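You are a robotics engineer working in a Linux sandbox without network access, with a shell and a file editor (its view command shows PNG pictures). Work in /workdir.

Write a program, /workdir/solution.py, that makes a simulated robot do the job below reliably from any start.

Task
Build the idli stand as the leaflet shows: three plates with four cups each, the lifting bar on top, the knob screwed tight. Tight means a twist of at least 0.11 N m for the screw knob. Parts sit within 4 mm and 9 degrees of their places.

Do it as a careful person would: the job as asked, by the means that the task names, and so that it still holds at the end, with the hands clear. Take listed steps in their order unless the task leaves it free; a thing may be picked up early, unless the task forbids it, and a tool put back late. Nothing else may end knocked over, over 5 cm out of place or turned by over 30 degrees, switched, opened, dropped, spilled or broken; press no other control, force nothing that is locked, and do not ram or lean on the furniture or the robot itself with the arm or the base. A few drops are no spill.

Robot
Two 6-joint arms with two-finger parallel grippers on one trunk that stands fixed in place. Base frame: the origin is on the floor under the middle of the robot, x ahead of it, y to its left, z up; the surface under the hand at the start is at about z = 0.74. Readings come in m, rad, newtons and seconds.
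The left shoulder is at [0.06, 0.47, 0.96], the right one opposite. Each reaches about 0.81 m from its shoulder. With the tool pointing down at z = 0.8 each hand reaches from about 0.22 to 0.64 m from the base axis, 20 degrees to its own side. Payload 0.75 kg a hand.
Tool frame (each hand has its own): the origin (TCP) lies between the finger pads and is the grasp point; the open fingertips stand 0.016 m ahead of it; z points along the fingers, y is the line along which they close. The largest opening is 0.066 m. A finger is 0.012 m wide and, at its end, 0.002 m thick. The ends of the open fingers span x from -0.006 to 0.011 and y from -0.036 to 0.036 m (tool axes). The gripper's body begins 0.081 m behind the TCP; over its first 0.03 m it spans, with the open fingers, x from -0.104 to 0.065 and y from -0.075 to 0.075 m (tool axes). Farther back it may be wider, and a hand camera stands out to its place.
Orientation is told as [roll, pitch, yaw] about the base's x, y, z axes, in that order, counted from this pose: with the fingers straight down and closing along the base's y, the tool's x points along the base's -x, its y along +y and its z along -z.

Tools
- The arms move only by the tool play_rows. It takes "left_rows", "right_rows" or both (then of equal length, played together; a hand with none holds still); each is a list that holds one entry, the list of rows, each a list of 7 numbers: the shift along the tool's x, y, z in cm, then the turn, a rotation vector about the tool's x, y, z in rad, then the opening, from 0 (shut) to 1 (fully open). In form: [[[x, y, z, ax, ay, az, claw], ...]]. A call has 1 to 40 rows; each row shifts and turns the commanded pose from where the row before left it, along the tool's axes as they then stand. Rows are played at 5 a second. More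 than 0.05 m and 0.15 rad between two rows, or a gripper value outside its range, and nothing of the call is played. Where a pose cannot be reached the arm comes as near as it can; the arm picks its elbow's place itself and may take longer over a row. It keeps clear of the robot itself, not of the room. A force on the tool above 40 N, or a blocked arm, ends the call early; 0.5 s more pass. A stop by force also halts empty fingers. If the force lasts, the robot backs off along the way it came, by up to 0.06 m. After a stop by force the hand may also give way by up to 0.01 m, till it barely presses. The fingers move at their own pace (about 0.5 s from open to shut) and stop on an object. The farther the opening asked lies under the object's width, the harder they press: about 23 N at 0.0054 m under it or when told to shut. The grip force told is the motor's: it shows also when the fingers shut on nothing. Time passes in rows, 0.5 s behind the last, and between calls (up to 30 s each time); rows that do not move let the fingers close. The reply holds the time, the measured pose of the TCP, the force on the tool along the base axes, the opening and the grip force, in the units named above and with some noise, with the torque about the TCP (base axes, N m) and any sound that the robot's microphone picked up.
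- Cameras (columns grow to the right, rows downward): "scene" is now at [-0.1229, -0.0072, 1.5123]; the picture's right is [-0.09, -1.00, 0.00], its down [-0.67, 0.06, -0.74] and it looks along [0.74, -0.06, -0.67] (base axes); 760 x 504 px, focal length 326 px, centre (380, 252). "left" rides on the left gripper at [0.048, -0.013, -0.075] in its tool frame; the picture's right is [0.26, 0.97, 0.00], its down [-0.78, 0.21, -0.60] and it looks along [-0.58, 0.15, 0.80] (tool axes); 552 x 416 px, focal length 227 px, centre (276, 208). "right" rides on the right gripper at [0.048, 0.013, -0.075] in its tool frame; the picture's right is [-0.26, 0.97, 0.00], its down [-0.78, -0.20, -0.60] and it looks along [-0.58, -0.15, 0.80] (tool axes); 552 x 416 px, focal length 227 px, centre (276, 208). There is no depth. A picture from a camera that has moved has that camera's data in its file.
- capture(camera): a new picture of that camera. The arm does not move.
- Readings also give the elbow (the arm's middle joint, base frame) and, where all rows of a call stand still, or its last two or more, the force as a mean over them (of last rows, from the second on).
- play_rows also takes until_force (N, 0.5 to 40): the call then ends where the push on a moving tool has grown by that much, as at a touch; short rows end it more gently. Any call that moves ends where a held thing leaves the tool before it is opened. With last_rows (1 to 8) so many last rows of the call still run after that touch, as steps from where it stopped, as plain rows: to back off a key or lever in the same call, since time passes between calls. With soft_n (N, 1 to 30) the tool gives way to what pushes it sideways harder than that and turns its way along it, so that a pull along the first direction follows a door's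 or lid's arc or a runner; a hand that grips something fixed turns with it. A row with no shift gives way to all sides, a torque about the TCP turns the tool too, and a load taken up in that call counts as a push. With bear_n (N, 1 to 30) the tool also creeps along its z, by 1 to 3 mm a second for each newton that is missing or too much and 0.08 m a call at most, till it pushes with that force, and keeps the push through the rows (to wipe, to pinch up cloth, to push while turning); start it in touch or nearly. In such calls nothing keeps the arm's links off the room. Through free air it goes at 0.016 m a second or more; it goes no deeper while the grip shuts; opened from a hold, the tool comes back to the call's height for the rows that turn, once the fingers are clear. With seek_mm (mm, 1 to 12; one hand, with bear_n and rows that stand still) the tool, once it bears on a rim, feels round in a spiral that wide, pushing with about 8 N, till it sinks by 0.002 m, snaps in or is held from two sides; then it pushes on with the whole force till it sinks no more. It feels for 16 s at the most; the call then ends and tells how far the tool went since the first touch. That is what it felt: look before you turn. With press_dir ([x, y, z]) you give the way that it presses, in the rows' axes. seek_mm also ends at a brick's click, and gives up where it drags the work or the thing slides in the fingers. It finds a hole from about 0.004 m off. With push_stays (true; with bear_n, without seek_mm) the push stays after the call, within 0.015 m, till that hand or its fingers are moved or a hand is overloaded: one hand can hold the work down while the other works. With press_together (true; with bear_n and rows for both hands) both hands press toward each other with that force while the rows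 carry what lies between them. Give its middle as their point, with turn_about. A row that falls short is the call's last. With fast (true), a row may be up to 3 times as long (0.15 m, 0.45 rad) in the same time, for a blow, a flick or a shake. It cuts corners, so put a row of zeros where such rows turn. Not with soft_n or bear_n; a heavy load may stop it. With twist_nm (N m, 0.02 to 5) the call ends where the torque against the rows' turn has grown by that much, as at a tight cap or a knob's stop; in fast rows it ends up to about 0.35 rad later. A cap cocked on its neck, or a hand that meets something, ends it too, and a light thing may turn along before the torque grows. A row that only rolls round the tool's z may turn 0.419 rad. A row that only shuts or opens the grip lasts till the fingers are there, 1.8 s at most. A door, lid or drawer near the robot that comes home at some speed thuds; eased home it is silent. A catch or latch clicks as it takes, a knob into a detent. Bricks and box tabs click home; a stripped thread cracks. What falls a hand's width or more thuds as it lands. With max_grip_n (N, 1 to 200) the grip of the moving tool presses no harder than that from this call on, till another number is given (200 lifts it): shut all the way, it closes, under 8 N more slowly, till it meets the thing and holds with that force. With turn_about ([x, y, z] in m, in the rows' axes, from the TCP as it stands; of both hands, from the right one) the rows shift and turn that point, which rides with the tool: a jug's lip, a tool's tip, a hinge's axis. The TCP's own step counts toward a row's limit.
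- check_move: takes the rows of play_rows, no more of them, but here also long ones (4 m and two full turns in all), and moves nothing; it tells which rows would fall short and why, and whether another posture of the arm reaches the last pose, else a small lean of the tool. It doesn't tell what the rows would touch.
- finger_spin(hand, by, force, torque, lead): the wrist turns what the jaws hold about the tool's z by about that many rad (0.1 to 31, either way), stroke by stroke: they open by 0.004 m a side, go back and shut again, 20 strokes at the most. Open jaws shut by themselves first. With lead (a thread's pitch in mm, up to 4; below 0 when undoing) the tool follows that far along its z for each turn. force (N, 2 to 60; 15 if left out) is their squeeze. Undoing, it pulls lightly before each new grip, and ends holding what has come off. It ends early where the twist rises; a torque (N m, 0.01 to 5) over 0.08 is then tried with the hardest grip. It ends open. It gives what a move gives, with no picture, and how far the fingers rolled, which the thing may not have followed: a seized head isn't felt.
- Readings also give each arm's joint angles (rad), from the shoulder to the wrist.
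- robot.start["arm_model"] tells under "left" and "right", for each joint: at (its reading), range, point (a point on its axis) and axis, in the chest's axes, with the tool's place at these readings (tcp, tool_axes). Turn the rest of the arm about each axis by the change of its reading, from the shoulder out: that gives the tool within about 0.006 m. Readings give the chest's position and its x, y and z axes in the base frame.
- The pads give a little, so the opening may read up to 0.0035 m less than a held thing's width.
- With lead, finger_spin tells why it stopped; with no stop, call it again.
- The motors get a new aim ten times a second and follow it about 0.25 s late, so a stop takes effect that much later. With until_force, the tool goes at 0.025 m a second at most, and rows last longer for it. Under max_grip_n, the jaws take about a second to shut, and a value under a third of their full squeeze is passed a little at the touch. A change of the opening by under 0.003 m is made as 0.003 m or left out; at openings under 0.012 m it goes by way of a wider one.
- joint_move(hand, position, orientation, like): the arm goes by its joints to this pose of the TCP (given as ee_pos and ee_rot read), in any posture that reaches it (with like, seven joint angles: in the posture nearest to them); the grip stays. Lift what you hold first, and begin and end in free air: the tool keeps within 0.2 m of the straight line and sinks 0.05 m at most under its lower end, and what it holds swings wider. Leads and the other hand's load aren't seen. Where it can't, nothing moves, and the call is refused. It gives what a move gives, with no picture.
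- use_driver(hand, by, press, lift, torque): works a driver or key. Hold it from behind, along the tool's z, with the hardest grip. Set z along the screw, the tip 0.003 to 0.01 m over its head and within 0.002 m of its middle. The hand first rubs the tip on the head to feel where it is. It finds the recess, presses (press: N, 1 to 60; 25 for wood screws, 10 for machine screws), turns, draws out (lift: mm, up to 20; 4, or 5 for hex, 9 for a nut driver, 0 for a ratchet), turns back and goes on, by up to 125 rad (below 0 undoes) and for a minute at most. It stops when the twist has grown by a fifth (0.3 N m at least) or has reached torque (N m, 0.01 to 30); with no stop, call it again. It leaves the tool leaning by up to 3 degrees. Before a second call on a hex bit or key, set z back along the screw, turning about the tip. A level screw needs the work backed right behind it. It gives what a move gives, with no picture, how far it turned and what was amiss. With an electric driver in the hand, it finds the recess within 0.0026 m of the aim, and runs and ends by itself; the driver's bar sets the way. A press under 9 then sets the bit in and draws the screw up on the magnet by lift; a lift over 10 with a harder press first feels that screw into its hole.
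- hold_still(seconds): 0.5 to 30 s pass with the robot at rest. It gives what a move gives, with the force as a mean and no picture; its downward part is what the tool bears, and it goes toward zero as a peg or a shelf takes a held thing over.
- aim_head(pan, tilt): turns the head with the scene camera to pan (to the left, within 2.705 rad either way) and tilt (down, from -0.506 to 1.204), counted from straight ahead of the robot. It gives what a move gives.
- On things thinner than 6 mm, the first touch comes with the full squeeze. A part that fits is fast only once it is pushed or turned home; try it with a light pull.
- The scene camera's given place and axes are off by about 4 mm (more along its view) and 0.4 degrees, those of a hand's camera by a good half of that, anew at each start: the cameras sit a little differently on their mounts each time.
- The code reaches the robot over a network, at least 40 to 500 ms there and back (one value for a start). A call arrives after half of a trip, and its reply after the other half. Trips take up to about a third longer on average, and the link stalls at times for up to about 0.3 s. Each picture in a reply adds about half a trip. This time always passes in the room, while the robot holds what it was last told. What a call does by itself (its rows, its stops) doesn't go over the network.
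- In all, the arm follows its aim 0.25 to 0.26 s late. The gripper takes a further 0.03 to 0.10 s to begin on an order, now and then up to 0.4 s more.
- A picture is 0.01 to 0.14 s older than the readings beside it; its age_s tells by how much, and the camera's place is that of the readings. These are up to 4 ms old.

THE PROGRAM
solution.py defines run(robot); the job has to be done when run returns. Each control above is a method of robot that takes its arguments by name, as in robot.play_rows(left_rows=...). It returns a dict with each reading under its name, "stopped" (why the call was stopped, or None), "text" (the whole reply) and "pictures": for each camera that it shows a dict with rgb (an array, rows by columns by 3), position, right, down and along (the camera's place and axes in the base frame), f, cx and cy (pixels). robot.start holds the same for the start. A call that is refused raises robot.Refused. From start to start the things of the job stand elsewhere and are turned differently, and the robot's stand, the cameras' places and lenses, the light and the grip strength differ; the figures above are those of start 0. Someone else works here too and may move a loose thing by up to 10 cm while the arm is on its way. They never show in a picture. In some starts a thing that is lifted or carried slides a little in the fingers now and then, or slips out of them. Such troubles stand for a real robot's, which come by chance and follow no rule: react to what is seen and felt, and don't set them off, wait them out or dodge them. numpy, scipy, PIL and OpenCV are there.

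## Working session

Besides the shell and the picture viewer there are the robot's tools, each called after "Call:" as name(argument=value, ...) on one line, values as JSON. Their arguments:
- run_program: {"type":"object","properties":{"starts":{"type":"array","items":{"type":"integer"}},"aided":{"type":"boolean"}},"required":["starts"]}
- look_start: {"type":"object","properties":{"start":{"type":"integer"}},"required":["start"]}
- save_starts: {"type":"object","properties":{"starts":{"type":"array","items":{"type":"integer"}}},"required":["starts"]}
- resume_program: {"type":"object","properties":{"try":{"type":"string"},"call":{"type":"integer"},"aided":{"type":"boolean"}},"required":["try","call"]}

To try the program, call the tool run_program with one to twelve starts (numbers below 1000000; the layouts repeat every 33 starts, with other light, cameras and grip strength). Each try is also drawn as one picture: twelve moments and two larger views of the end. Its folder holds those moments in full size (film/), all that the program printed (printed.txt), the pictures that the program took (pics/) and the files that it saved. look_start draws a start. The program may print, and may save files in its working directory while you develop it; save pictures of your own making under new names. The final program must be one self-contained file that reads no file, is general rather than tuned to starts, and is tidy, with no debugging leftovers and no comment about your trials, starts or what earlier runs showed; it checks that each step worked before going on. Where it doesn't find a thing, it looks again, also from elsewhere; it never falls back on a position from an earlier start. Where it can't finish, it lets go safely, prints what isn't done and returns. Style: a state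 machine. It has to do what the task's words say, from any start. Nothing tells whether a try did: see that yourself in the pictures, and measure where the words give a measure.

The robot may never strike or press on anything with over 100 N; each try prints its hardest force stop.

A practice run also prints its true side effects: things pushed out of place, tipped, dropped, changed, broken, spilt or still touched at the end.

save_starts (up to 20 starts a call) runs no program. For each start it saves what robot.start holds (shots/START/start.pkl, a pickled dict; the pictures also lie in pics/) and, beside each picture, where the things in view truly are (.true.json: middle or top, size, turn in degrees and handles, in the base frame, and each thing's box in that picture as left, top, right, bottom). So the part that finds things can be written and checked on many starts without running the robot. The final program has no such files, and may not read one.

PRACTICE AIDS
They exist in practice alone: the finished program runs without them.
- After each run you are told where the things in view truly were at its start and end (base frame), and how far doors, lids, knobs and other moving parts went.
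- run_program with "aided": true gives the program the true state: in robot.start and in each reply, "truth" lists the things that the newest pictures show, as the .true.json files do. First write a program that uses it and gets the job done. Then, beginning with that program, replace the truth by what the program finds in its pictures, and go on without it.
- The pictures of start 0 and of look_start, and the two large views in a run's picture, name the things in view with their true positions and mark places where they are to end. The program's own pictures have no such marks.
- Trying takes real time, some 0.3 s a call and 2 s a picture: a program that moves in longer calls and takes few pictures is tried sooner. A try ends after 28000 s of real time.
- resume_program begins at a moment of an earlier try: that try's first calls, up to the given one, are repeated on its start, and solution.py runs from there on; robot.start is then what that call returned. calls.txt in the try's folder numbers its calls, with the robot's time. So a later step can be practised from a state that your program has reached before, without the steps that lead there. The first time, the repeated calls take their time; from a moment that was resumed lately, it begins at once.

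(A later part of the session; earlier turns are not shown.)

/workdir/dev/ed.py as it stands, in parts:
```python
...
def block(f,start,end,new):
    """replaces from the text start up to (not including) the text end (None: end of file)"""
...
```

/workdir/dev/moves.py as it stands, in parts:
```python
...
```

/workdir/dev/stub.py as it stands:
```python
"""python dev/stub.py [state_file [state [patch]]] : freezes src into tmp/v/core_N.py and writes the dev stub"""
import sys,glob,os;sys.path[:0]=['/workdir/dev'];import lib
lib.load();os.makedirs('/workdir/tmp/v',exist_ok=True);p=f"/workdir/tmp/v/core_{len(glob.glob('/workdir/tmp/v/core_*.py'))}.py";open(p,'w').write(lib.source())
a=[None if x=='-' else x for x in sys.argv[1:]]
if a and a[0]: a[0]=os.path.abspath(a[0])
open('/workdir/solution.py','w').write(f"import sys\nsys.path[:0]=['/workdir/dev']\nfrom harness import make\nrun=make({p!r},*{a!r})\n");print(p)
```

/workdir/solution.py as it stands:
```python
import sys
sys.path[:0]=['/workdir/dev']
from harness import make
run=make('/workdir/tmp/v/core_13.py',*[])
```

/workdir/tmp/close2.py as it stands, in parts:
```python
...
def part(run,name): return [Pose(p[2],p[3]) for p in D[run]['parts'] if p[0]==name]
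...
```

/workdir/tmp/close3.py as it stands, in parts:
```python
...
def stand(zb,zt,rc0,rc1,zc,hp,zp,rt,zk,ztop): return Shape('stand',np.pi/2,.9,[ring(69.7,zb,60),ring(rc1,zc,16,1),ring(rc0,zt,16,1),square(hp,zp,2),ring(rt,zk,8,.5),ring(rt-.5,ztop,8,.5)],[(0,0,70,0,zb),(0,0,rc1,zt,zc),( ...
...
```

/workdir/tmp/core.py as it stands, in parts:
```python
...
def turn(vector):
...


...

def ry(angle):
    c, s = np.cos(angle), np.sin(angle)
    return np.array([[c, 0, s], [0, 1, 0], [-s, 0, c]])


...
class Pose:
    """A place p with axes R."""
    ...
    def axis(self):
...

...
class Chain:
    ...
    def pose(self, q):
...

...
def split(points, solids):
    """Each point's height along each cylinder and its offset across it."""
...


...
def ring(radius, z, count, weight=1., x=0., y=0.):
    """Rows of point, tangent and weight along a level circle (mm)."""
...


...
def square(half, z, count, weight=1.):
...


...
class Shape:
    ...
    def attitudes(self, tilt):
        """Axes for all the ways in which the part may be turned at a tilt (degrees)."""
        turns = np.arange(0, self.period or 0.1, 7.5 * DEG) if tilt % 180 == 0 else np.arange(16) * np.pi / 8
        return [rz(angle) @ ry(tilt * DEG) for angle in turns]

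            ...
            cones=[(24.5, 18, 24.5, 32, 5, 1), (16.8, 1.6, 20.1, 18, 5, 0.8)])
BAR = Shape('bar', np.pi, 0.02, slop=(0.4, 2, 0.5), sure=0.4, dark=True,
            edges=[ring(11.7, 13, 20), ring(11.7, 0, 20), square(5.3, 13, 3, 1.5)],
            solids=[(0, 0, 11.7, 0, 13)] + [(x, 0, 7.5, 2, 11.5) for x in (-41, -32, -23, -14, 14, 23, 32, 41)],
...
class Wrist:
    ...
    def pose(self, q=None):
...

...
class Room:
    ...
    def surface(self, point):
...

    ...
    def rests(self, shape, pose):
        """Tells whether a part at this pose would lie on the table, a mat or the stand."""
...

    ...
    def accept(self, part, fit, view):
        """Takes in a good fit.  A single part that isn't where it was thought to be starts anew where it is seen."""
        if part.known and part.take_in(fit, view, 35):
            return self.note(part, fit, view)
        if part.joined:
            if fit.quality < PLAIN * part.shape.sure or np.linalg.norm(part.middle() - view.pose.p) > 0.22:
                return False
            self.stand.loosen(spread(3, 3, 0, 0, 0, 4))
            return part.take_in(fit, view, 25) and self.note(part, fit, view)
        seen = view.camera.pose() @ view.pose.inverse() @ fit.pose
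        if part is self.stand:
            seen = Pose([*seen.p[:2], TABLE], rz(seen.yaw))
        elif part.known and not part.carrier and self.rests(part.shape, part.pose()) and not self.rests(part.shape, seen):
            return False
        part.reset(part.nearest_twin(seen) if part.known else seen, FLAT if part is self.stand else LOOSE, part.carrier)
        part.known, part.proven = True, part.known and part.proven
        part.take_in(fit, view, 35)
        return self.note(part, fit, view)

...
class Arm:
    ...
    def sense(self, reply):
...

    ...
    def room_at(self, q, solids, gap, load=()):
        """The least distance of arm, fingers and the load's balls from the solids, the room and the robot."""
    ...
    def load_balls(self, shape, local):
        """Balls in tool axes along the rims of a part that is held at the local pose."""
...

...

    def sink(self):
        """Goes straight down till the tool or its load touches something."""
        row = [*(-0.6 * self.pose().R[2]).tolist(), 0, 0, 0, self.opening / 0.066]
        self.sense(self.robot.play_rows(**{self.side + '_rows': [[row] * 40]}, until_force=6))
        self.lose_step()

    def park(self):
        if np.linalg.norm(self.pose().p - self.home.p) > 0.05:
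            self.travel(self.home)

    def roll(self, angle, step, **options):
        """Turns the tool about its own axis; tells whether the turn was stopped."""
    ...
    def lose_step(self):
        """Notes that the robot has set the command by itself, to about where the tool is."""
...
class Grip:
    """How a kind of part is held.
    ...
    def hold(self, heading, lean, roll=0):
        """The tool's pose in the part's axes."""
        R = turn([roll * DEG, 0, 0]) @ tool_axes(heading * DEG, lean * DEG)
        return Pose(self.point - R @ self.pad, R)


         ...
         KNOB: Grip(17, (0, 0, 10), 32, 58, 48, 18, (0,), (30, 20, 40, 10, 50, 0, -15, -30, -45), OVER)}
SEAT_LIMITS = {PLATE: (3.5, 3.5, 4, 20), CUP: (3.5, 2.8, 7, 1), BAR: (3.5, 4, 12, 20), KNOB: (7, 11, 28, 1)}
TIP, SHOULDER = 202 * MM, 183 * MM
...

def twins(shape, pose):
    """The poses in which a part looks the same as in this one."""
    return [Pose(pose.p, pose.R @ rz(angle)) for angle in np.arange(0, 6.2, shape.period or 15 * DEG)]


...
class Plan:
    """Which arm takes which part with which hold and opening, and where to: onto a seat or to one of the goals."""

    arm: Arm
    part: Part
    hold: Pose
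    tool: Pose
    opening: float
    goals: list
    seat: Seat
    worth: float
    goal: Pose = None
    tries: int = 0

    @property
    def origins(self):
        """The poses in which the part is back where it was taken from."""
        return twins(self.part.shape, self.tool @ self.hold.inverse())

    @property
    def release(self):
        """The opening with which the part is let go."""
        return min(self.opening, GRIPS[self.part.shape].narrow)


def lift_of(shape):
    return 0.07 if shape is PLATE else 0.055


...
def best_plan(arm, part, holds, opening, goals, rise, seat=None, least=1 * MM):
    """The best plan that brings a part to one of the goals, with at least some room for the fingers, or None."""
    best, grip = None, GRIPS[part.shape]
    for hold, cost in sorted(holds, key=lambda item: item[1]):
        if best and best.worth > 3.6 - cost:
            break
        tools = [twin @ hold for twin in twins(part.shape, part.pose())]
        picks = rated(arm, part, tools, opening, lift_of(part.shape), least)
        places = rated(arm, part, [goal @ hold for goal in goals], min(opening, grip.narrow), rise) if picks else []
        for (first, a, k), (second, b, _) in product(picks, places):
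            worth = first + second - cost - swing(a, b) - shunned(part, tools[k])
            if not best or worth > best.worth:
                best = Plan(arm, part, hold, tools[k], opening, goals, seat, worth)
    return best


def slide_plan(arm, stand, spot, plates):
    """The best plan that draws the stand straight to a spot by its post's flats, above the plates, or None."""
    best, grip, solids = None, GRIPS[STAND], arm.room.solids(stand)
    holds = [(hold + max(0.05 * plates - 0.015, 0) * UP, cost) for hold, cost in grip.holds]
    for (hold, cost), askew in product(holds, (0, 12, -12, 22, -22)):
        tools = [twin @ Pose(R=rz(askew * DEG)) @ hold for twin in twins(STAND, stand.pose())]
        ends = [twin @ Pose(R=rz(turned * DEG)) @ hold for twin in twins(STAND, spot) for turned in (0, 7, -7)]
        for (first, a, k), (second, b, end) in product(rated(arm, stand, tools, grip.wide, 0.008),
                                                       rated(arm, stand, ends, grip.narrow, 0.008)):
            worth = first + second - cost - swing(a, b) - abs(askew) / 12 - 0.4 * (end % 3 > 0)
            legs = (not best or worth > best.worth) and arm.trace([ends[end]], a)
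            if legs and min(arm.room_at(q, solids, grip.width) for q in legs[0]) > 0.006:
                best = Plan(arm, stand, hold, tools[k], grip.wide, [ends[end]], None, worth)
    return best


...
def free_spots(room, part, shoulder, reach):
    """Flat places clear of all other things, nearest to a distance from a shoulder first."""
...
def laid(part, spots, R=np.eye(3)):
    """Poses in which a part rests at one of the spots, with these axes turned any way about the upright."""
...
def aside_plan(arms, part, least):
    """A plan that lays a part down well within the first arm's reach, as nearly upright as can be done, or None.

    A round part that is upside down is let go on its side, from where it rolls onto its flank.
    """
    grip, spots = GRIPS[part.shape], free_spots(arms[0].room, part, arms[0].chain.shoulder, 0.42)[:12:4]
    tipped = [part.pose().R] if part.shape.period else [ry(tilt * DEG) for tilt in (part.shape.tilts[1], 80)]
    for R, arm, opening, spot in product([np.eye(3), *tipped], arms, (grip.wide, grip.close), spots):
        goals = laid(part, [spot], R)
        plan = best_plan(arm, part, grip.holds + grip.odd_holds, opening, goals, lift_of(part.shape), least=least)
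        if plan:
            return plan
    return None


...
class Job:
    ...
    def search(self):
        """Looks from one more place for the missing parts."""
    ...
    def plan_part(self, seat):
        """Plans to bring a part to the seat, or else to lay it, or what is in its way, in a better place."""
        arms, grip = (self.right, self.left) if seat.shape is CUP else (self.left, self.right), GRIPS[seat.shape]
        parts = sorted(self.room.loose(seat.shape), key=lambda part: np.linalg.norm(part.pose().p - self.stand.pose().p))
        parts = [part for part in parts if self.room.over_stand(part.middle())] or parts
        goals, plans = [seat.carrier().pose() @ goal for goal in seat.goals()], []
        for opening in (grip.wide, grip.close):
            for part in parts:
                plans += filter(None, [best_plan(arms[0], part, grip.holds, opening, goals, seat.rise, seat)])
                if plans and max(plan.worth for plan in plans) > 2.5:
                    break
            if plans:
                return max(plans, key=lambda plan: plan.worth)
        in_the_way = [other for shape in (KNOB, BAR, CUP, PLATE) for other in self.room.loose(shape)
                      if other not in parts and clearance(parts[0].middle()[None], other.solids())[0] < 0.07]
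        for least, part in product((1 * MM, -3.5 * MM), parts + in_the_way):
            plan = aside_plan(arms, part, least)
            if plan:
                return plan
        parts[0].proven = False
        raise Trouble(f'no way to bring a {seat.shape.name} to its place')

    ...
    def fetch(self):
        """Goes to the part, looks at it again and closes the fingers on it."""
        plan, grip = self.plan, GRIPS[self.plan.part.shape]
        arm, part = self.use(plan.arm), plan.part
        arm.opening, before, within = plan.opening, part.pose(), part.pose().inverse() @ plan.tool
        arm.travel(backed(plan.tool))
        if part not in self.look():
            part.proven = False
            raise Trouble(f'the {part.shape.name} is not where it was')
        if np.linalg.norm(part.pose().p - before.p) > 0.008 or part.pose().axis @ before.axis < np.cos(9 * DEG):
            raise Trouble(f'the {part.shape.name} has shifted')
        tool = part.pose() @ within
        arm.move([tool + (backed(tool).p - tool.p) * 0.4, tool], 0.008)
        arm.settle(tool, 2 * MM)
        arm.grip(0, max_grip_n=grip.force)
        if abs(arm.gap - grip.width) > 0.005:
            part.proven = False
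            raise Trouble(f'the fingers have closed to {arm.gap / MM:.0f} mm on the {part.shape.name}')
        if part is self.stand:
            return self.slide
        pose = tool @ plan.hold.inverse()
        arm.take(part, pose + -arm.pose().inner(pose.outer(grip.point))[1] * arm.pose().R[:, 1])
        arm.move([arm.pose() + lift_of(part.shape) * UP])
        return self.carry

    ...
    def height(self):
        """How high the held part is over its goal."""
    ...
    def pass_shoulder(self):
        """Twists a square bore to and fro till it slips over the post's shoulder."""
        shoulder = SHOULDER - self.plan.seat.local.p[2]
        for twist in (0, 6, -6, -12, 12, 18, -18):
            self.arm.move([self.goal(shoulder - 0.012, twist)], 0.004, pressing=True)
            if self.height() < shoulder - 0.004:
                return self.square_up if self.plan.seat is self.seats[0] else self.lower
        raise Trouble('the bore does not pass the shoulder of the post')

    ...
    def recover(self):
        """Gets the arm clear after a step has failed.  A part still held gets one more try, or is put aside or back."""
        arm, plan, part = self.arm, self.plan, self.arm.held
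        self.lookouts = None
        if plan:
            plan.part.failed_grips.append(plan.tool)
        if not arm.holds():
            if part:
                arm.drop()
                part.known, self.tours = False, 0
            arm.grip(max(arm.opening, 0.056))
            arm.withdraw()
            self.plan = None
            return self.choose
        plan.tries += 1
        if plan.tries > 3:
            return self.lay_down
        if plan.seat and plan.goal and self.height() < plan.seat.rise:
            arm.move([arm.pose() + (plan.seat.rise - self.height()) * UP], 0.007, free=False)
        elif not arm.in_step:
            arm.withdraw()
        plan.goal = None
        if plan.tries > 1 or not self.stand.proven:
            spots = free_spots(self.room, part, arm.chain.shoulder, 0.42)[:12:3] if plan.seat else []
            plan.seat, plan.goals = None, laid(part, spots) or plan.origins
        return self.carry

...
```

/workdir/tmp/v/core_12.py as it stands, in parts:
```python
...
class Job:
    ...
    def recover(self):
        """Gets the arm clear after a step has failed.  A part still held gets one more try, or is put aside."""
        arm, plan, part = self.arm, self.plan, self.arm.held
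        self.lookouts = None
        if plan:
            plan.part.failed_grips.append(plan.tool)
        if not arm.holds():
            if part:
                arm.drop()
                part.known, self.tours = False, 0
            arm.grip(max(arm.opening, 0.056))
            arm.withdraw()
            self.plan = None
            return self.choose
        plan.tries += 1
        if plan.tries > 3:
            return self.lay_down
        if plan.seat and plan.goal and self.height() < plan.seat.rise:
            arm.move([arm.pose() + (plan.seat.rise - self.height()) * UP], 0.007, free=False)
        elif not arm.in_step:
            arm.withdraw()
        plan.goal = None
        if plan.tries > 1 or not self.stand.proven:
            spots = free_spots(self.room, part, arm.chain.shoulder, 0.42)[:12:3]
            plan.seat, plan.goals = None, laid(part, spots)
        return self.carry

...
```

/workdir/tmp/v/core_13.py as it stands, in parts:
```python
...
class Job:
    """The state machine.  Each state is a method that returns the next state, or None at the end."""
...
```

```bash
cd /workdir; grep -B14 -A62 "lower RAISED" runs/024_start44/log.txt | cut -c1-170
```

```text
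 149    404       move l 0.008 miss [0.7 1.5 0.3] [-0.   0.  -0.2] F [0.1 0.2 2.2]
 151    407       move l 0.012 miss [ 0.7 -1.  -0.7] [-0.1 -0.  -0.2] F [ 0.  -0.4 -5.4]
 151    407 fetch -> carry cpu 0.6 gap 21.0 F [ 0.  -0.4 -5.4]
 152    407    look l P2:71
 153    416       move l 0.022 miss [ 0.3 -0.2  0.6] [-0.2  0.3  0.2] F [ 2.  -1.3  0.9]
 154    416    look l P2:63
 155    416 carry -> thread cpu 2.7 gap 21.0 F [ 2.  -1.3  0.9]
 156    419       move l 0.005 miss [-0.  -0.2  0.7] [-0.1  0.4  0.1] F [ 1.8 -1.4  1.4]
 157    420       move l 0.004 miss [-0.4 -0.2 -1.3] [-0.   0.2  0.2] F [ 3.3 -2.   0.4]
 158    422       move l 0.004 miss [-0.2  0.7  0. ] [-0.  -0.2 -0.4] F [ 1.7 -1.3 -0.1]
 158    422 thread -> pass_shoulder cpu 0.0 gap 21.0 F [ 1.7 -1.3 -0.1]
 159    425       move l 0.004 miss [-1.1 -1.7  8.8] [-1.   1.   0.1] F [2.6 1.1 8. ]
 160    427       move l 0.004 miss [-2.5 -2.4  7.9] [-0.7  0.7 -0. ] F [ 4.3 -4.7 -0.6]
 160    427 pass_shoulder -> lower cpu 0.0 
 161    430 lower RAISED Trouble('the left arm was stopped on its way')
 162    433       move l 0.007 miss [-1.4  0.6 13.9] [-0.8 -1.2  0.4] F [-0.7  1.1 -4.1]
 162    433 recover -> carry cpu 0.0 
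 163    433    look l p2?:2/2.7
 164    433    look l p2?:10/10.2
 164    433 carry RAISED Trouble('the plate is not held as it was')
 165    436       move l 0.008 miss [-2.4  2.3 12.6] [-1.  -1.3  0.4] F [-2.6  1.7 -4. ]
 165    436 recover -> carry cpu 0.0 
 166    436    look l P2:61/24.5
 166    436 carry RAISED Trouble('the left arm finds no free way')
 167    439       move l 0.008 miss [-4.1  2.4 14.1] [-1.3 -0.6 -0.1] F [-7.3  6.8 -4.9]
 167    439 recover -> carry cpu 0.0 
 168    439    look l P2:66/1.9
 168    439 carry RAISED Trouble('the left arm finds no free way')
 168    439 recover -> lay_down cpu 0.0 
 169    441 lay_down -> let_go cpu 0.0 
 170    442 let_go RAISED Trouble('the left arm cannot reach')
 172    445       move l 0.008 miss [-6.6  4.  20.2] [-2.1 -1.7 -0.3] F [ 6.7 -5.5  2.5]
 172    445 recover -> choose cpu 0.0 
 172    445 choose -> fetch cpu 0.2 P2 at [ 0.338 -0.029  1.107] tilt 12 left lean 55 worth 3.5 seat 5
 175    456       move l 0.035 miss [1.3 1.5 3.9] [ 0.1 -1.   0.2] F [-0.7  6.2 -2.2]
 176    456    look l p2?:12/4.5
 176    456 fetch RAISED Trouble('the plate is not where it was')
 178    460       move l 0.008 miss [0.9 2.1 4.8] [-0.  -1.2  0.4] F [ 0.4  0.4 -3.9]
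 178    460 recover -> choose cpu 0.0 
 178    460 choose -> search cpu 0.0 
 179    464       move l 0.035 miss [ 0.6 -1.6  1.2] [ 0.  -0.6 -0.3] F [ 3.9 -0.4  2.4]
 180    468       move r 0.035 miss [-3.1 -1.1 -3.8] [-0.4  0.8 -0.5] F [0.4 0.3 1. ]
 181    468    look r S0:55/2.1 p1?:41 c7?:28/3.0 c9?:20/2.6 c6?:32 c11?:3 C13:67/1.6
 181    468 search -> choose cpu 2.9 
 181    468 choose -> fetch cpu 0.1 C10 at [ 0.477 -0.233  0.749] tilt 0 right lean 40 worth 3.7 seat 6
 182    476       move r 0.035 miss [-3.1  0.2 -2.6] [-0.2  0.5 -0.3] F [-6.  -1.4  2. ]
 183    476    look r P2:52 P1:56/1.6 S0:52/1.6 C10:82/2.1 C8:75 C13:74 c9?:33/2.5 c11?:36 c7?:45
 184    481       move r 0.008 miss [-0.8 -0.2 -1.3] [ 0.2  0.1 -0.2] F [ 2.  -0.2  1.1]
 186    484       move r 0.012 miss [-2.6  1.  -2.6] [ 0.3  0.7 -0.1] F [-0.6 -0.6 -3.2]
 186    484 fetch -> carry cpu 0.7 gap 47.9 F [-0.6 -0.6 -3.2]
 187    484    look r C10:79 P2:51 C8:82 C13:75 c9?:43 c11?:34 c7?:48 c6?:14
 188    490       move r 0.022 miss [-2.2 -0.8 -1.9] [-0.1  0.5 -0.2] F [-6.2 -7.4 -1. ]
 189    490    look r P2:81 C10:79 B4:55
 189    490 carry -> lower cpu 1.3 gap 47.9 F [-6.2 -7.4 -1. ]
 190    492       move r 0.008 miss [-2.6  0.1 -2.3] [-0.   0.4 -0.1] F [-3.  -2.6  0.9]
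 191    493       move r 0.004 miss [-2.  -1.  -3.6] [-0.3  0.5 -0.1] F [-5.2 -4.6  0.7]
 192    495       move r 0.004 miss [-0.6 -0.6 -1.7] [-0.3  0.1  0. ] F [-4.1 -3.6 -1.5]
 193    496       move r 0.007 miss [-0.9  0.2  1.9] [ 0.3  0.4 -0.1] F [-1.6  0.4  3.9]
 193    496 lower -> let_go cpu 0.0 
 195    500       move r 0.008 miss [-0.7  0.5  2.4] [ 0.3 -0.1  0.1] F [-2.  -0.4 -2.5]
 195    500 let_go -> verify cpu 0.0 
 196    500    look r P2:83 C10:86/2.6 B4:57 C11:75 K5:61
 196    500 verify -> choose cpu 0.4 miss 0.0 0.0mm 0.0deg
 196    500 choose -> fetch cpu 0.1 C8 at [ 0.405 -0.271  0.749] tilt 0 right lean 40 worth 3.7 seat 7
 198    512       move r 0.035 miss [1.  2.1 2. ] [-0.  -0.5 -0. ] F [0.5 1.1 2. ]
 199    512    look r C8:65/1.8 C12:62 c15?:37/1.8 c14?:38
 200    516       move r 0.008 miss [1.2 1.4 1.7] [-0.3 -0.4  0. ] F [1.  1.7 1.7]
 201    517       move r 0.004 miss [0.8 0.2 0.8] [-0.2 -0.3 -0.1] F [ 2.8  3.3 -1.9]
 203    521       move r 0.012 miss [3.  1.4 2. ] [ 0.1 -0.3 -0.1] F [-0.9 -0.1 -3. ]
 203    521 fetch -> carry cpu 0.6 gap 48.3 F [-0.9 -0.1 -3. ]
 204    521    look r C8:67 C12:70 C15:68/2.4
 206    537       move r 0.022 miss [0.2 0.9 0.7] [ 0.2 -0.6  0.1] F [-1.6 -8.8 -0.3]
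 207    537    look r P2:77 C8:70
 207    537 carry -> lower cpu 4.0 gap 48.3 F [-1.6 -8.8 -0.3]
 208    539       move r 0.008 miss [-0.9 -0.9 -2.2] [-0.2  0.   0.2] F [ 0.1 -2.   1.7]
 209    541       move r 0.007 miss [-0.4  0.3  1.7] [0.1 0.  0.1] F [-0.6  0.7  1. ]
 209    541 lower -> let_go cpu 0.0 
```

```bash
cd /workdir; python - <<'E'
import glob,re
out=[]
for d in sorted(glob.glob('runs/02[24]*')):
    L=open(d+'/log.txt').read().splitlines();kind='';row=[]
    for i,l in enumerate(L):
        m=re.search(r'choose -> fetch cpu \S+ (\w)',l)
        if m: kind=m.group(1)
        if 'thread -> pass_shoulder' in l:
            z=[];j=i+1
            while 'move' in L[j]:
                z.append(re.search(r'miss \[\s*(\S+)\s+(\S+)\s+([-\d.]+)',L[j]).group(3));j+=1
            j+=1;w=[]
            while 'move' in L[j] and len(w)<1:
                w.append(re.search(r'miss \[\s*(\S+)\s+(\S+)\s+([-\d.]+)',L[j]).group(3));j+=1
            t=re.search(r'miss \[\s*(\S+)\s+(\S+)\s+([-\d.]+)',L[i-1]).group(3)
            row.append(f"{kind} t{t} {','.join(z)}>{','.join(w)}")
    print(d[-8:],' | '.join(row))
E
```

```text
_start11 B t1.6 10.1,6.4>2.4
_start18 P t-1.3 -0.2>0.1 | P t0.9 1.2>1.8 | P t2.4 1.7>1.7 | B t3.4 4.8>0.9
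_start21 P t-2.9 -2.3>-1.2 | P t-1. -0.5>0.1 | P t0.2 2.4>4.5 | B t1.8 5.9>1.9
_start23 P t4. 7.9>2.6 | P t1. 0.9>1.1 | P t0.8 9.4,1.8>1.4 | B t-1.8 6.5>2.6
_start24 P t1.8 2.7>4.5 | P t1.4 3.>0.9 | P t0.3 0.9>0.6 | B t1. 6.3>2.3
_start28 P t1.4 0.8>1.5 | P t-1.1 10.5,6.3>1.5 | P t0.9 10.9,-0.8>2.1 | B t-2.2 5.2>1.3
_start29 P t0.9 1.9>1.4 | P t1.2 1.5>1.2 | P t1.8 1.5>2.1 | B t-0.4 7.>3.2
_start30 P t0.2 -0.5>1. | P t1.1 1.2>1.9 | P t-1.6 -1.5>1.8 | B t-2.4 10.1,10.1,9.,8.9,5.4>1.
_start35 P t-0.1 0.1>-0.2 | P t-2.6 -1.3>1.1 | P t3.5 4.5>2.6 | B t0.7 5.4>1.6
_start43 P t-2.4 -2.5>1. | P t0.8 10.6,10.5,8.9,8.9,-0.3>2. | P t-4.7 8.8,8.7,8.2,8.2,0.4>1.5
_start44 P t-1.2 -0.6>3. | P t0. 8.8,7.9> | P t2.8 9.3,6.8>1.7 | B t1.4 8.7,9.1,4.3>0.8
_start46 P t-2.7 -1.4>2. | P t0.2 1.9>1.1 | P t-2.9 -1.1>1. | B t0.1 6.1>2.
_start47 P t-1.4 -1.5>0. | P t-0.4 3.3>4.5 | P t0.1 8.6,0.8>3.2 | B t1.9 4.2>0.2
```

```bash
cd /workdir; python - <<'E'
import sys;sys.path[:0]=['dev'];from ed import *
sub('a','''def ry(angle):''','''def rx(angle):
    c, s = np.cos(angle), np.sin(angle)
    return np.array([[1, 0, 0], [0, c, -s], [0, s, c]])


def ry(angle):''')
sub('b','''        """Axes for all the ways in which the part may be turned at a tilt (degrees)."""
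        turns = np.arange(0, self.period or 0.1, 7.5 * DEG) if tilt % 180 == 0 else np.arange(16) * np.pi / 8
        return [rz(angle) @ ry(tilt * DEG) for angle in turns]''','''        """Axes for all the ways in which the part may be turned at a tilt (degrees) about its x axis."""
        span, step = 6.28 if tilt % 180 else self.period or 0.1, 7.5 if self is BAR or tilt == 0 else 22.5
        return [rz(angle) @ rx(tilt * DEG) for angle in np.arange(0, span, step * DEG)]''')
sub('b','''slop=(0.4, 2, 0.5), sure=0.4, dark=True,
            edges=[ring(11.7, 13, 20), ring(11.7, 0, 20), square(5.3, 13, 3, 1.5)],''','''slop=(0.4, 2, 0.5), sure=0.4, tilts=(0, 90), dark=True,
            edges=[ring(11.7, 13, 20), ring(11.7, 0, 20), square(5.3, 13, 3, 1.5), square(5.3, 0, 3, 1.5)],''')
sub('e','''        elif part.known and not part.carrier and self.rests(part.shape, part.pose()) and not self.rests(part.shape, seen):
            return False
''','''        elif part.known and not part.carrier and self.rests(part.shape, part.pose()) and not self.rests(part.shape, seen):
            return False
        elif part is self.bar and seen.tilt > 60 * DEG and seen.axis @ part.pose().axis < 0:
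            seen = seen @ Pose(BAR.height * UP, rx(np.pi))
''')
sub('g',"R = turn([roll * DEG, 0, 0]) @ tool_axes","R = rx(roll * DEG) @ tool_axes")
sub('g','''SEAT_LIMITS =''','''EDGEWISE = Grip(6.5, (3, 0, 13.5), 13, 36, 20, 20, (), (), [(lean, roll, 0) for lean in (0, 20, -20, 35) for roll in (90, -90)])
SEAT_LIMITS =''')
sub('g','''def twins(shape, pose):''','''def grip_for(part):
    """The grip for a part as it lies now: a bar on its side is taken by its faces."""
    return EDGEWISE if part.shape is BAR and part.pose().tilt > 60 * DEG else GRIPS[part.shape]


def twins(shape, pose):''')
block('g','''    part: Part
    hold: Pose''','def lift_of','''    part: Part
    grip: Grip
    hold: Pose
    tool: Pose
    opening: float
    goals: list
    seat: Seat
    worth: float
    goal: Pose = None
    tries: int = 0

    @property
    def release(self):
        """The opening with which the part is let go."""
        return min(self.opening, self.grip.narrow)


''')
sub('g','''    best, grip = None, GRIPS[part.shape]
    for hold, cost in sorted''','''    best, grip = None, grip_for(part)
    for hold, cost in sorted''')
sub('g','best = Plan(arm, part, hold,','best = Plan(arm, part, grip, hold,')
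sub('g','best = Plan(arm, stand, hold,','best = Plan(arm, stand, grip, hold,')
block('g','''    A round part that is upside down''','''        goals = laid(part, [spot], R)''','''    A round part that is upside down is let go on its side, from where it rolls onto its flank.  A bar that lies
    on its side is let go half turned back, from where it falls flat.
    """
    grip, spots = grip_for(part), free_spots(arms[0].room, part, arms[0].chain.shoulder, 0.42)[:12:4]
    tipped = [part.pose().R] if part.shape.period else [ry(tilt * DEG) for tilt in (part.shape.tilts[1], 80)]
    attitudes = [rx(45 * DEG)] if grip is EDGEWISE else [np.eye(3), *tipped]
    for R, arm, opening, spot in product(attitudes, arms, (grip.wide, grip.close), spots):
''')
sub('h',"plan, grip = self.plan, GRIPS[self.plan.part.shape]\n","plan, grip = self.plan, self.plan.grip\n")
sub('h','''        plans += filter(None, [best_plan(arms[0], part, grip.holds, opening,''','''        plans += filter(None, [best_plan(arms[0], part, grip_for(part).holds, opening,''') if 0 else None
sub('h','''best_plan(arms[0], part, grip.holds, opening''','''best_plan(arms[0], part, grip_for(part).holds, opening''')
sub('h','''            if self.height() < shoulder - 0.004:
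                return self.square_up''','''            if self.height() < max(shoulder - 0.007, 0.003):
                return self.square_up''')
sub('h','''            spots = free_spots(self.room, part, arm.chain.shoulder, 0.42)[:12:3] if plan.seat else []
            plan.seat, plan.goals = None, laid(part, spots) or plan.origins
''','''            picked = plan.tool @ part.local
            spots = free_spots(self.room, part, arm.chain.shoulder, 0.42)[:12:3] or [self.room.surface(picked.p)]
            plan.seat, plan.goals = None, laid(part, spots, np.eye(3) if plan.seat else picked.R)
''')
sub('h','''A part still held gets one more try, or is put aside or back."""''','''A part still held gets one more try, or is put aside."""''')
block('f','    def sink(self):','    def park','''    def sink(self):
        """Goes straight down till the tool or its load touches something; a touch felt in free air is friction."""
        row = [*(-0.6 * self.pose().R[2]).tolist(), 0, 0, 0, self.opening / 0.066]
        solids, load = self.room.solids(self.held), self.load_balls(self.held.shape, self.held.local)
        for force in (6, 8, 10, 12, 15):
            self.sense(self.robot.play_rows(**{self.side + '_rows': [[row] * 40]}, until_force=force))
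            self.lose_step()
            if self.room_at(self.wrist.q, solids, self.gap, load) < 0.01:
                return

''')
E
grep -n "GRIPS\[" src/*.py | cut -c1-150; cat tmp/disc.py; cat tmp/pl.py
```

```text
src/g_plan.py:39:    return EDGEWISE if part.shape is BAR and part.pose().tilt > 60 * DEG else GRIPS[part.shape]
src/g_plan.py:186:    best, grip, solids = None, GRIPS[STAND], arm.room.solids(stand)
src/h_job.py:250:        arms, grip = (self.right, self.left) if seat.shape is CUP else (self.left, self.right), GRIPS[seat.shape]
src/h_job.py:306:        arm.grip(GRIPS[STAND].narrow)
src/h_job.py:472:        if abs(arm.gap - GRIPS[KNOB].width) > 0.005:
import sys,io;sys.path[:0]=['/workdir/dev'];import harness as H,numpy as np,cv2;from lib import overlay,tile
run,n,stop=sys.argv[1],int(sys.argv[2]),int(sys.argv[3]);name=sys.argv[4] if len(sys.argv)>4 else 'cup';ims=[]
def fix(C,job):
    old=C.Room.candidates
    def f(room,view,shape,places,tilt,count):
        for fit in old(room,view,shape,places,tilt,count):
            if shape.name==name:
                print(job.robot.n,tilt,'q %.2f sh %.2f'%(fit.quality,fit.share),fit.pose.outer(shape.height/2*C.UP),'tilt %.0f'%(fit.pose.tilt/C.DEG),'az %.0f'%(C.bearing(fit.pose.axis)/C.DEG),'rests',room.rests(shape,fit.pose),'tone',view.has_tone(shape,fit.pose),'vac',room.is_vacant(shape,fit.pose,room.solids()))
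                if fit.quality>.3 and len(ims)<16: ims.append(overlay(view,[(view.visible(shape,fit.pose,[])[1][::2],(0,0,255))],4,'auto',text='%.2f'%fit.quality))
            yield fit
    C.Room.candidates=f
C,job=H.replay(run,n,'choose',stop,out=io.StringIO(),before=fix)
if ims: tile(ims,'/workdir/tmp/a.png')
import sys,time;sys.path[:0]=['/workdir/dev'];from lib import *;C=load();from core import *;import harness as H
job=H.restore(C,None,H.rundir(sys.argv[1])+f'/state_{sys.argv[2]}.pkl');t=time.process_time()
p=job.plan_part(job.due()[0]);print(p.arm.side,p.part.shape.name,'worth',p.worth,'open',p.opening,'seat',p.seat,'tool axis',p.tool.axis,'hold axis',p.hold.axis,'cpu',time.process_time()-t)
print([round(1e3*p.arm.room_at(p.arm.posture(t),job.room.solids(p.part),p.opening),1) for t in (p.tool,backed(p.tool),p.tool+.02*UP,p.tool+.055*UP)])
```

```bash
cd /workdir; python tmp/disc.py 024_start43 312 318 bar 2>&1 | tail -12; python dev/stub.py runs/024_start43/state_312.pkl
```

```text
314 0 q 0.26 sh 0.98 [0.324 0.157 0.738] tilt 22 az 162 rests False tone True vac True
314 0 q 0.15 sh 0.97 [0.324 0.16  0.746] tilt 5 az 173 rests True tone True vac True
314 0 q 0.07 sh 0.80 [0.322 0.139 0.747] tilt 11 az 170 rests True tone True vac True
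314 0 q -0.06 sh 1.00 [0.324 0.171 0.746] tilt 0 az 174 rests True tone True vac True
314 0 q -0.09 sh 1.00 [0.32  0.179 0.745] tilt 1 az 164 rests True tone True vac True
314 90 q 0.54 sh 0.95 [0.321 0.16  0.751] tilt 78 az -0 rests True tone True vac True
314 90 q 0.58 sh 0.94 [0.32  0.161 0.752] tilt 88 az 180 rests True tone True vac True
314 90 q -0.02 sh 1.00 [0.32  0.177 0.751] tilt 88 az 179 rests True tone True vac True
314 90 q 0.17 sh 0.90 [0.32  0.16  0.761] tilt 90 az 175 rests True tone True vac True
314 90 q -0.14 sh 1.00 [0.318 0.18  0.761] tilt 91 az -175 rests True tone True vac True
314 90 q 0.53 sh 0.75 [0.319 0.124 0.75 ] tilt 103 az 176 rests False tone True vac True
end 318 wanted play_rows
/workdir/tmp/v/core_14.py
```

Call:
resume_program(try="024_start43", call=312, aided=true)

```text
start 43: the program ran to its end; ended at 1157 s after 137 calls; force stops 0; side effects: none; picture: runs/025_start43/film.png
truly, at the start (base frame, m): idli stand middle [0.532, -0.032, 0.841], turned -89.0 degrees; idli plate middle [0.645, 0.387, 0.774], turned -68.0 degrees; idli cup middle [0.377, -0.21, 0.765], turned 177.0 degrees; idli cup middle [0.367, -0.28, 0.765], turned -90.0 degrees; idli cup middle [0.45, -0.353, 0.765], turned 27.0 degrees; idli cup middle [0.447, -0.198, 0.765], turned -90.0 degrees; idli plate middle [0.607, 0.178, 0.774], turned 77.0 degrees; idli cup middle [0.543, -0.252, 0.765], turned 33.0 degrees; idli cup middle [0.349, -0.446, 0.756], turned -108.0 degrees; idli cup middle [0.337, -0.356, 0.765], turned 77.0 degrees; idli cup middle [0.525, -0.446, 0.756], turned -145.0 degrees; idli plate middle [0.437, 0.403, 0.774], turned -84.0 degrees; idli cup middle [0.439, -0.456, 0.756], turned -98.0 degrees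; idli cup middle [0.607, -0.164, 0.765], turned 114.0 degrees; idli cup middle [0.671, -0.286, 0.756], turned -127.0 degrees; idli cup middle [0.731, -0.384, 0.756], turned -143.0 degrees
truly, at the end (base frame, m): idli stand middle [0.383, -0.053, 0.841], turned -119.0 degrees; idli plate middle [0.383, -0.053, 0.891], turned -120.0 degrees; idli cup middle [0.399, -0.098, 0.768], turned -70.0 degrees; idli cup middle [0.394, -0.099, 0.818], turned 54.0 degrees; idli cup middle [0.37, -0.006, 0.768], turned -63.0 degrees; idli plate middle [0.384, -0.053, 0.791], turned 63.0 degrees; idli cup middle [0.431, -0.041, 0.868], turned -18.0 degrees; idli cup middle [0.373, -0.008, 0.818], turned 132.0 degrees; idli cup middle [0.397, -0.1, 0.868], turned -110.0 degrees; idli plate middle [0.383, -0.053, 0.841], turned -122.0 degrees; idli cup middle [0.372, -0.007, 0.868], turned -15.0 degrees; idli cup middle [0.34, -0.067, 0.768], turned 115.0 degrees; idli cup middle [0.338, -0.064, 0.818], turned -99.0 degrees; idli cup middle [0.338, -0.065, 0.868], turned -97.0 degrees; lifting bar middle [0.383, -0.053, 0.922], turned -30.0 degrees; screw knob middle [0.383, -0.053, 0.941], turned 85.0 degrees
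The stand is built and the knob is tight.
seated 17 tight True troubles 1 real 548 cpu 26
```

```bash
cd /workdir; head -48 runs/025_start43/log.txt | cut -c1-150; python dev/moves.py 025_start43 1 350 | grep -i "bar" | cut -c1-100
```

```text
 312      0 choose -> examine cpu 0.0 
 313    842       move l 0.035 miss [-0.1  0.1 -1.1] [ 0.   0.2 -0.1] F [ 3.  -3.3 -1.6]
 314    842    look l b4?:21 c16?:45 c7?:48/1.3 C8:56 c15?:48 C11:63/1.3 c6?:47/1.3 K5:61
 314    842 examine -> choose cpu 4.8 
 314    842 choose -> fetch cpu 0.1 B4 at [0.314 0.16  0.751] tilt 79 left lean 90 worth -15.5 seat None
 315    853       move l 0.035 miss [-0.3  0.2  0.1] [ 0.   0.  -0.3] F [ 1.1 -0.2  0.9]
 316    853    look l B4:75/6.9 K5:69
 317    857       move l 0.008 miss [0.  1.4 0.2] [0.1 0.1 0.4] F [-2.8  3.3  2.1]
 319    862       move l 0.012 miss [-0.3  1.7 -0.9] [0.3 0.  0.1] F [-1.5  0.3 -3.5]
 319    862 fetch -> carry cpu 0.5 gap 11.8 F [-1.5  0.3 -3.5]
 320    862    look l B4:69/1.6 K5:71
 321    871       move l 0.022 miss [-0.7 -1.8  0.1] [-0.5  0.1  0.1] F [-5.8  2.4  2. ]
 322    871    look l B4:82/3.0
 322    871 carry -> set_down cpu 0.8 gap 11.5 F [-5.8  2.4  2. ]
 323    874       move l 0.007 miss [ 0.5 -3.6  3. ] [-0.6 -0.1  0.8] F [-3.5  1.   5.3]
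 323    874 set_down -> let_go cpu 0.0 
 325    879       move l 0.008 miss [-1.7 -0.8 -0.5] [-0.6  0.1  0.1] F [-1.6  0.6 -3.7]
 326    879    look l B4:48/4.8 K5:82
 326    879 let_go -> choose cpu 0.4 
 326    879 choose -> examine cpu 0.0 
 327    882       move l 0.035 miss [ 0.9  0.6 -1. ] [ 0.2 -0.2  0. ] F [ 4.5 -3.3 -0.9]
 328    882    look l b4?:11/1.3 c8?:40/1.2
 328    882 examine -> choose cpu 4.1 
 328    882 choose -> fetch cpu 0.2 B4 at [0.373 0.201 0.749] tilt 0 left lean 20 worth 2.6 seat 15
 329    889       move l 0.035 miss [1.7 0.5 2.1] [-0.2 -0.4 -0.3] F [-4.2  4.8  0.6]
 330    889    look l B4:47 K5:72 C6:62
 331    893       move l 0.008 miss [-1.  -0.  -1.5] [-0.1 -0.2 -0.2] F [ 0.1 -0.8  1.7]
 333    898       move l 0.012 miss [ 0.4 -0.4  0.4] [-0.2 -0.1 -0.1] F [-0.6  1.1 -3.3]
 333    898 fetch -> carry cpu 0.4 gap 22.8 F [-0.6  1.1 -3.3]
 334    898    look l B4:73/2.4 K5:51/2.4
 336    909       move l 0.022 miss [ 2.3  2.1 -1.8] [ 0.3 -0.  -0.1] F [ 5.4 -9.5  1.8]
 337    909    look l B4:73/1.7 C15:78/2.0 C12:69/1.9
 337    909 carry -> thread cpu 1.1 gap 22.8 F [ 5.4 -9.5  1.8]
 338    911       move l 0.005 miss [1.1 0.8 0. ] [ 0.4  0.1 -0. ] F [-4.2  9.2 -3.7]
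 339    912       move l 0.004 miss [ 0.4  1.  -2. ] [ 0.2  0.1 -0.1] F [  5.6 -10.    0.8]
 340    914       move l 0.004 miss [-1.1  0.8 -0.9] [ 0.3 -0.1  0.4] F [ 0.7 -1.3 -2.3]
 341    915       move l 0.004 miss [-0.3  0.3 -0.5] [ 0.2 -0.1 -0. ] F [-1.4  0.6 -0.3]
 342    917       move l 0.004 miss [0.4 0.5 2.9] [0.  0.4 0.4] F [-0.4 -1.5  1.3]
 342    917 thread -> pass_shoulder cpu 0.1 gap 22.8 F [-0.4 -1.5  1.3]
 343    920       move l 0.004 miss [ 1.  -0.2  4.9] [-0.1 -0.3  0.3] F [-0.4  0.1  6.7]
 343    920 pass_shoulder -> lower cpu 0.0 
 344    921       move l 0.007 miss [0.2 0.4 1.2] [ 0.3 -0.1 -0.1] F [-2.7  6.7 -0.2]
 344    921 lower -> let_go cpu 0.0 
 346    926       move l 0.008 miss [ 0.3 -0.9 -0.3] [ 0.1  0.1 -0.3] F [ 0.   0.4 -2.3]
 346    926 let_go -> verify cpu 0.0 
 347    926    look l B4:66/1.5 C16:78 C15:81/1.5 C17:72/8.4 C12:71 K5:71/1.6
 347    926 verify -> choose cpu 0.5 miss 0.0 0.0mm 0.0deg
 347    926 choose -> fetch cpu 0.1 K5 at [0.436 0.15  0.748] tilt 6 left lean 30 worth 3.7 seat 16
```

```bash
cd /workdir; cat > tmp/begun.py <<'E'
import os
N=int(os.getcwd().split('start')[-1]);S=dict(done=N%3!=0,on=False);at=(5,10,3,6)[N//3%4]
oldh,olds=C.Job.stand_is_handy,C.work_spots
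def handy(s):
    if not S['done'] and sum(bool(x.part) for x in s.seats)>=at:
        S['done']=S['on']=True;print('forced slide at',at);return False
    return oldh(s)
def spots(room,arm):
    L=olds(room,arm)
    if S['on']:
        S['on']=False;L=[x for x in L if np.linalg.norm(x.p-room.stand.pose().p)>.03] or L
    return L
C.Job.stand_is_handy,C.work_spots=handy,spots
E
python dev/stub.py - choose /workdir/tmp/begun.py; cat solution.py
```

```text
/workdir/tmp/v/core_15.py
import sys
sys.path[:0]=['/workdir/dev']
from harness import make
run=make('/workdir/tmp/v/core_15.py',*[None, 'choose', '/workdir/tmp/begun.py'])
```

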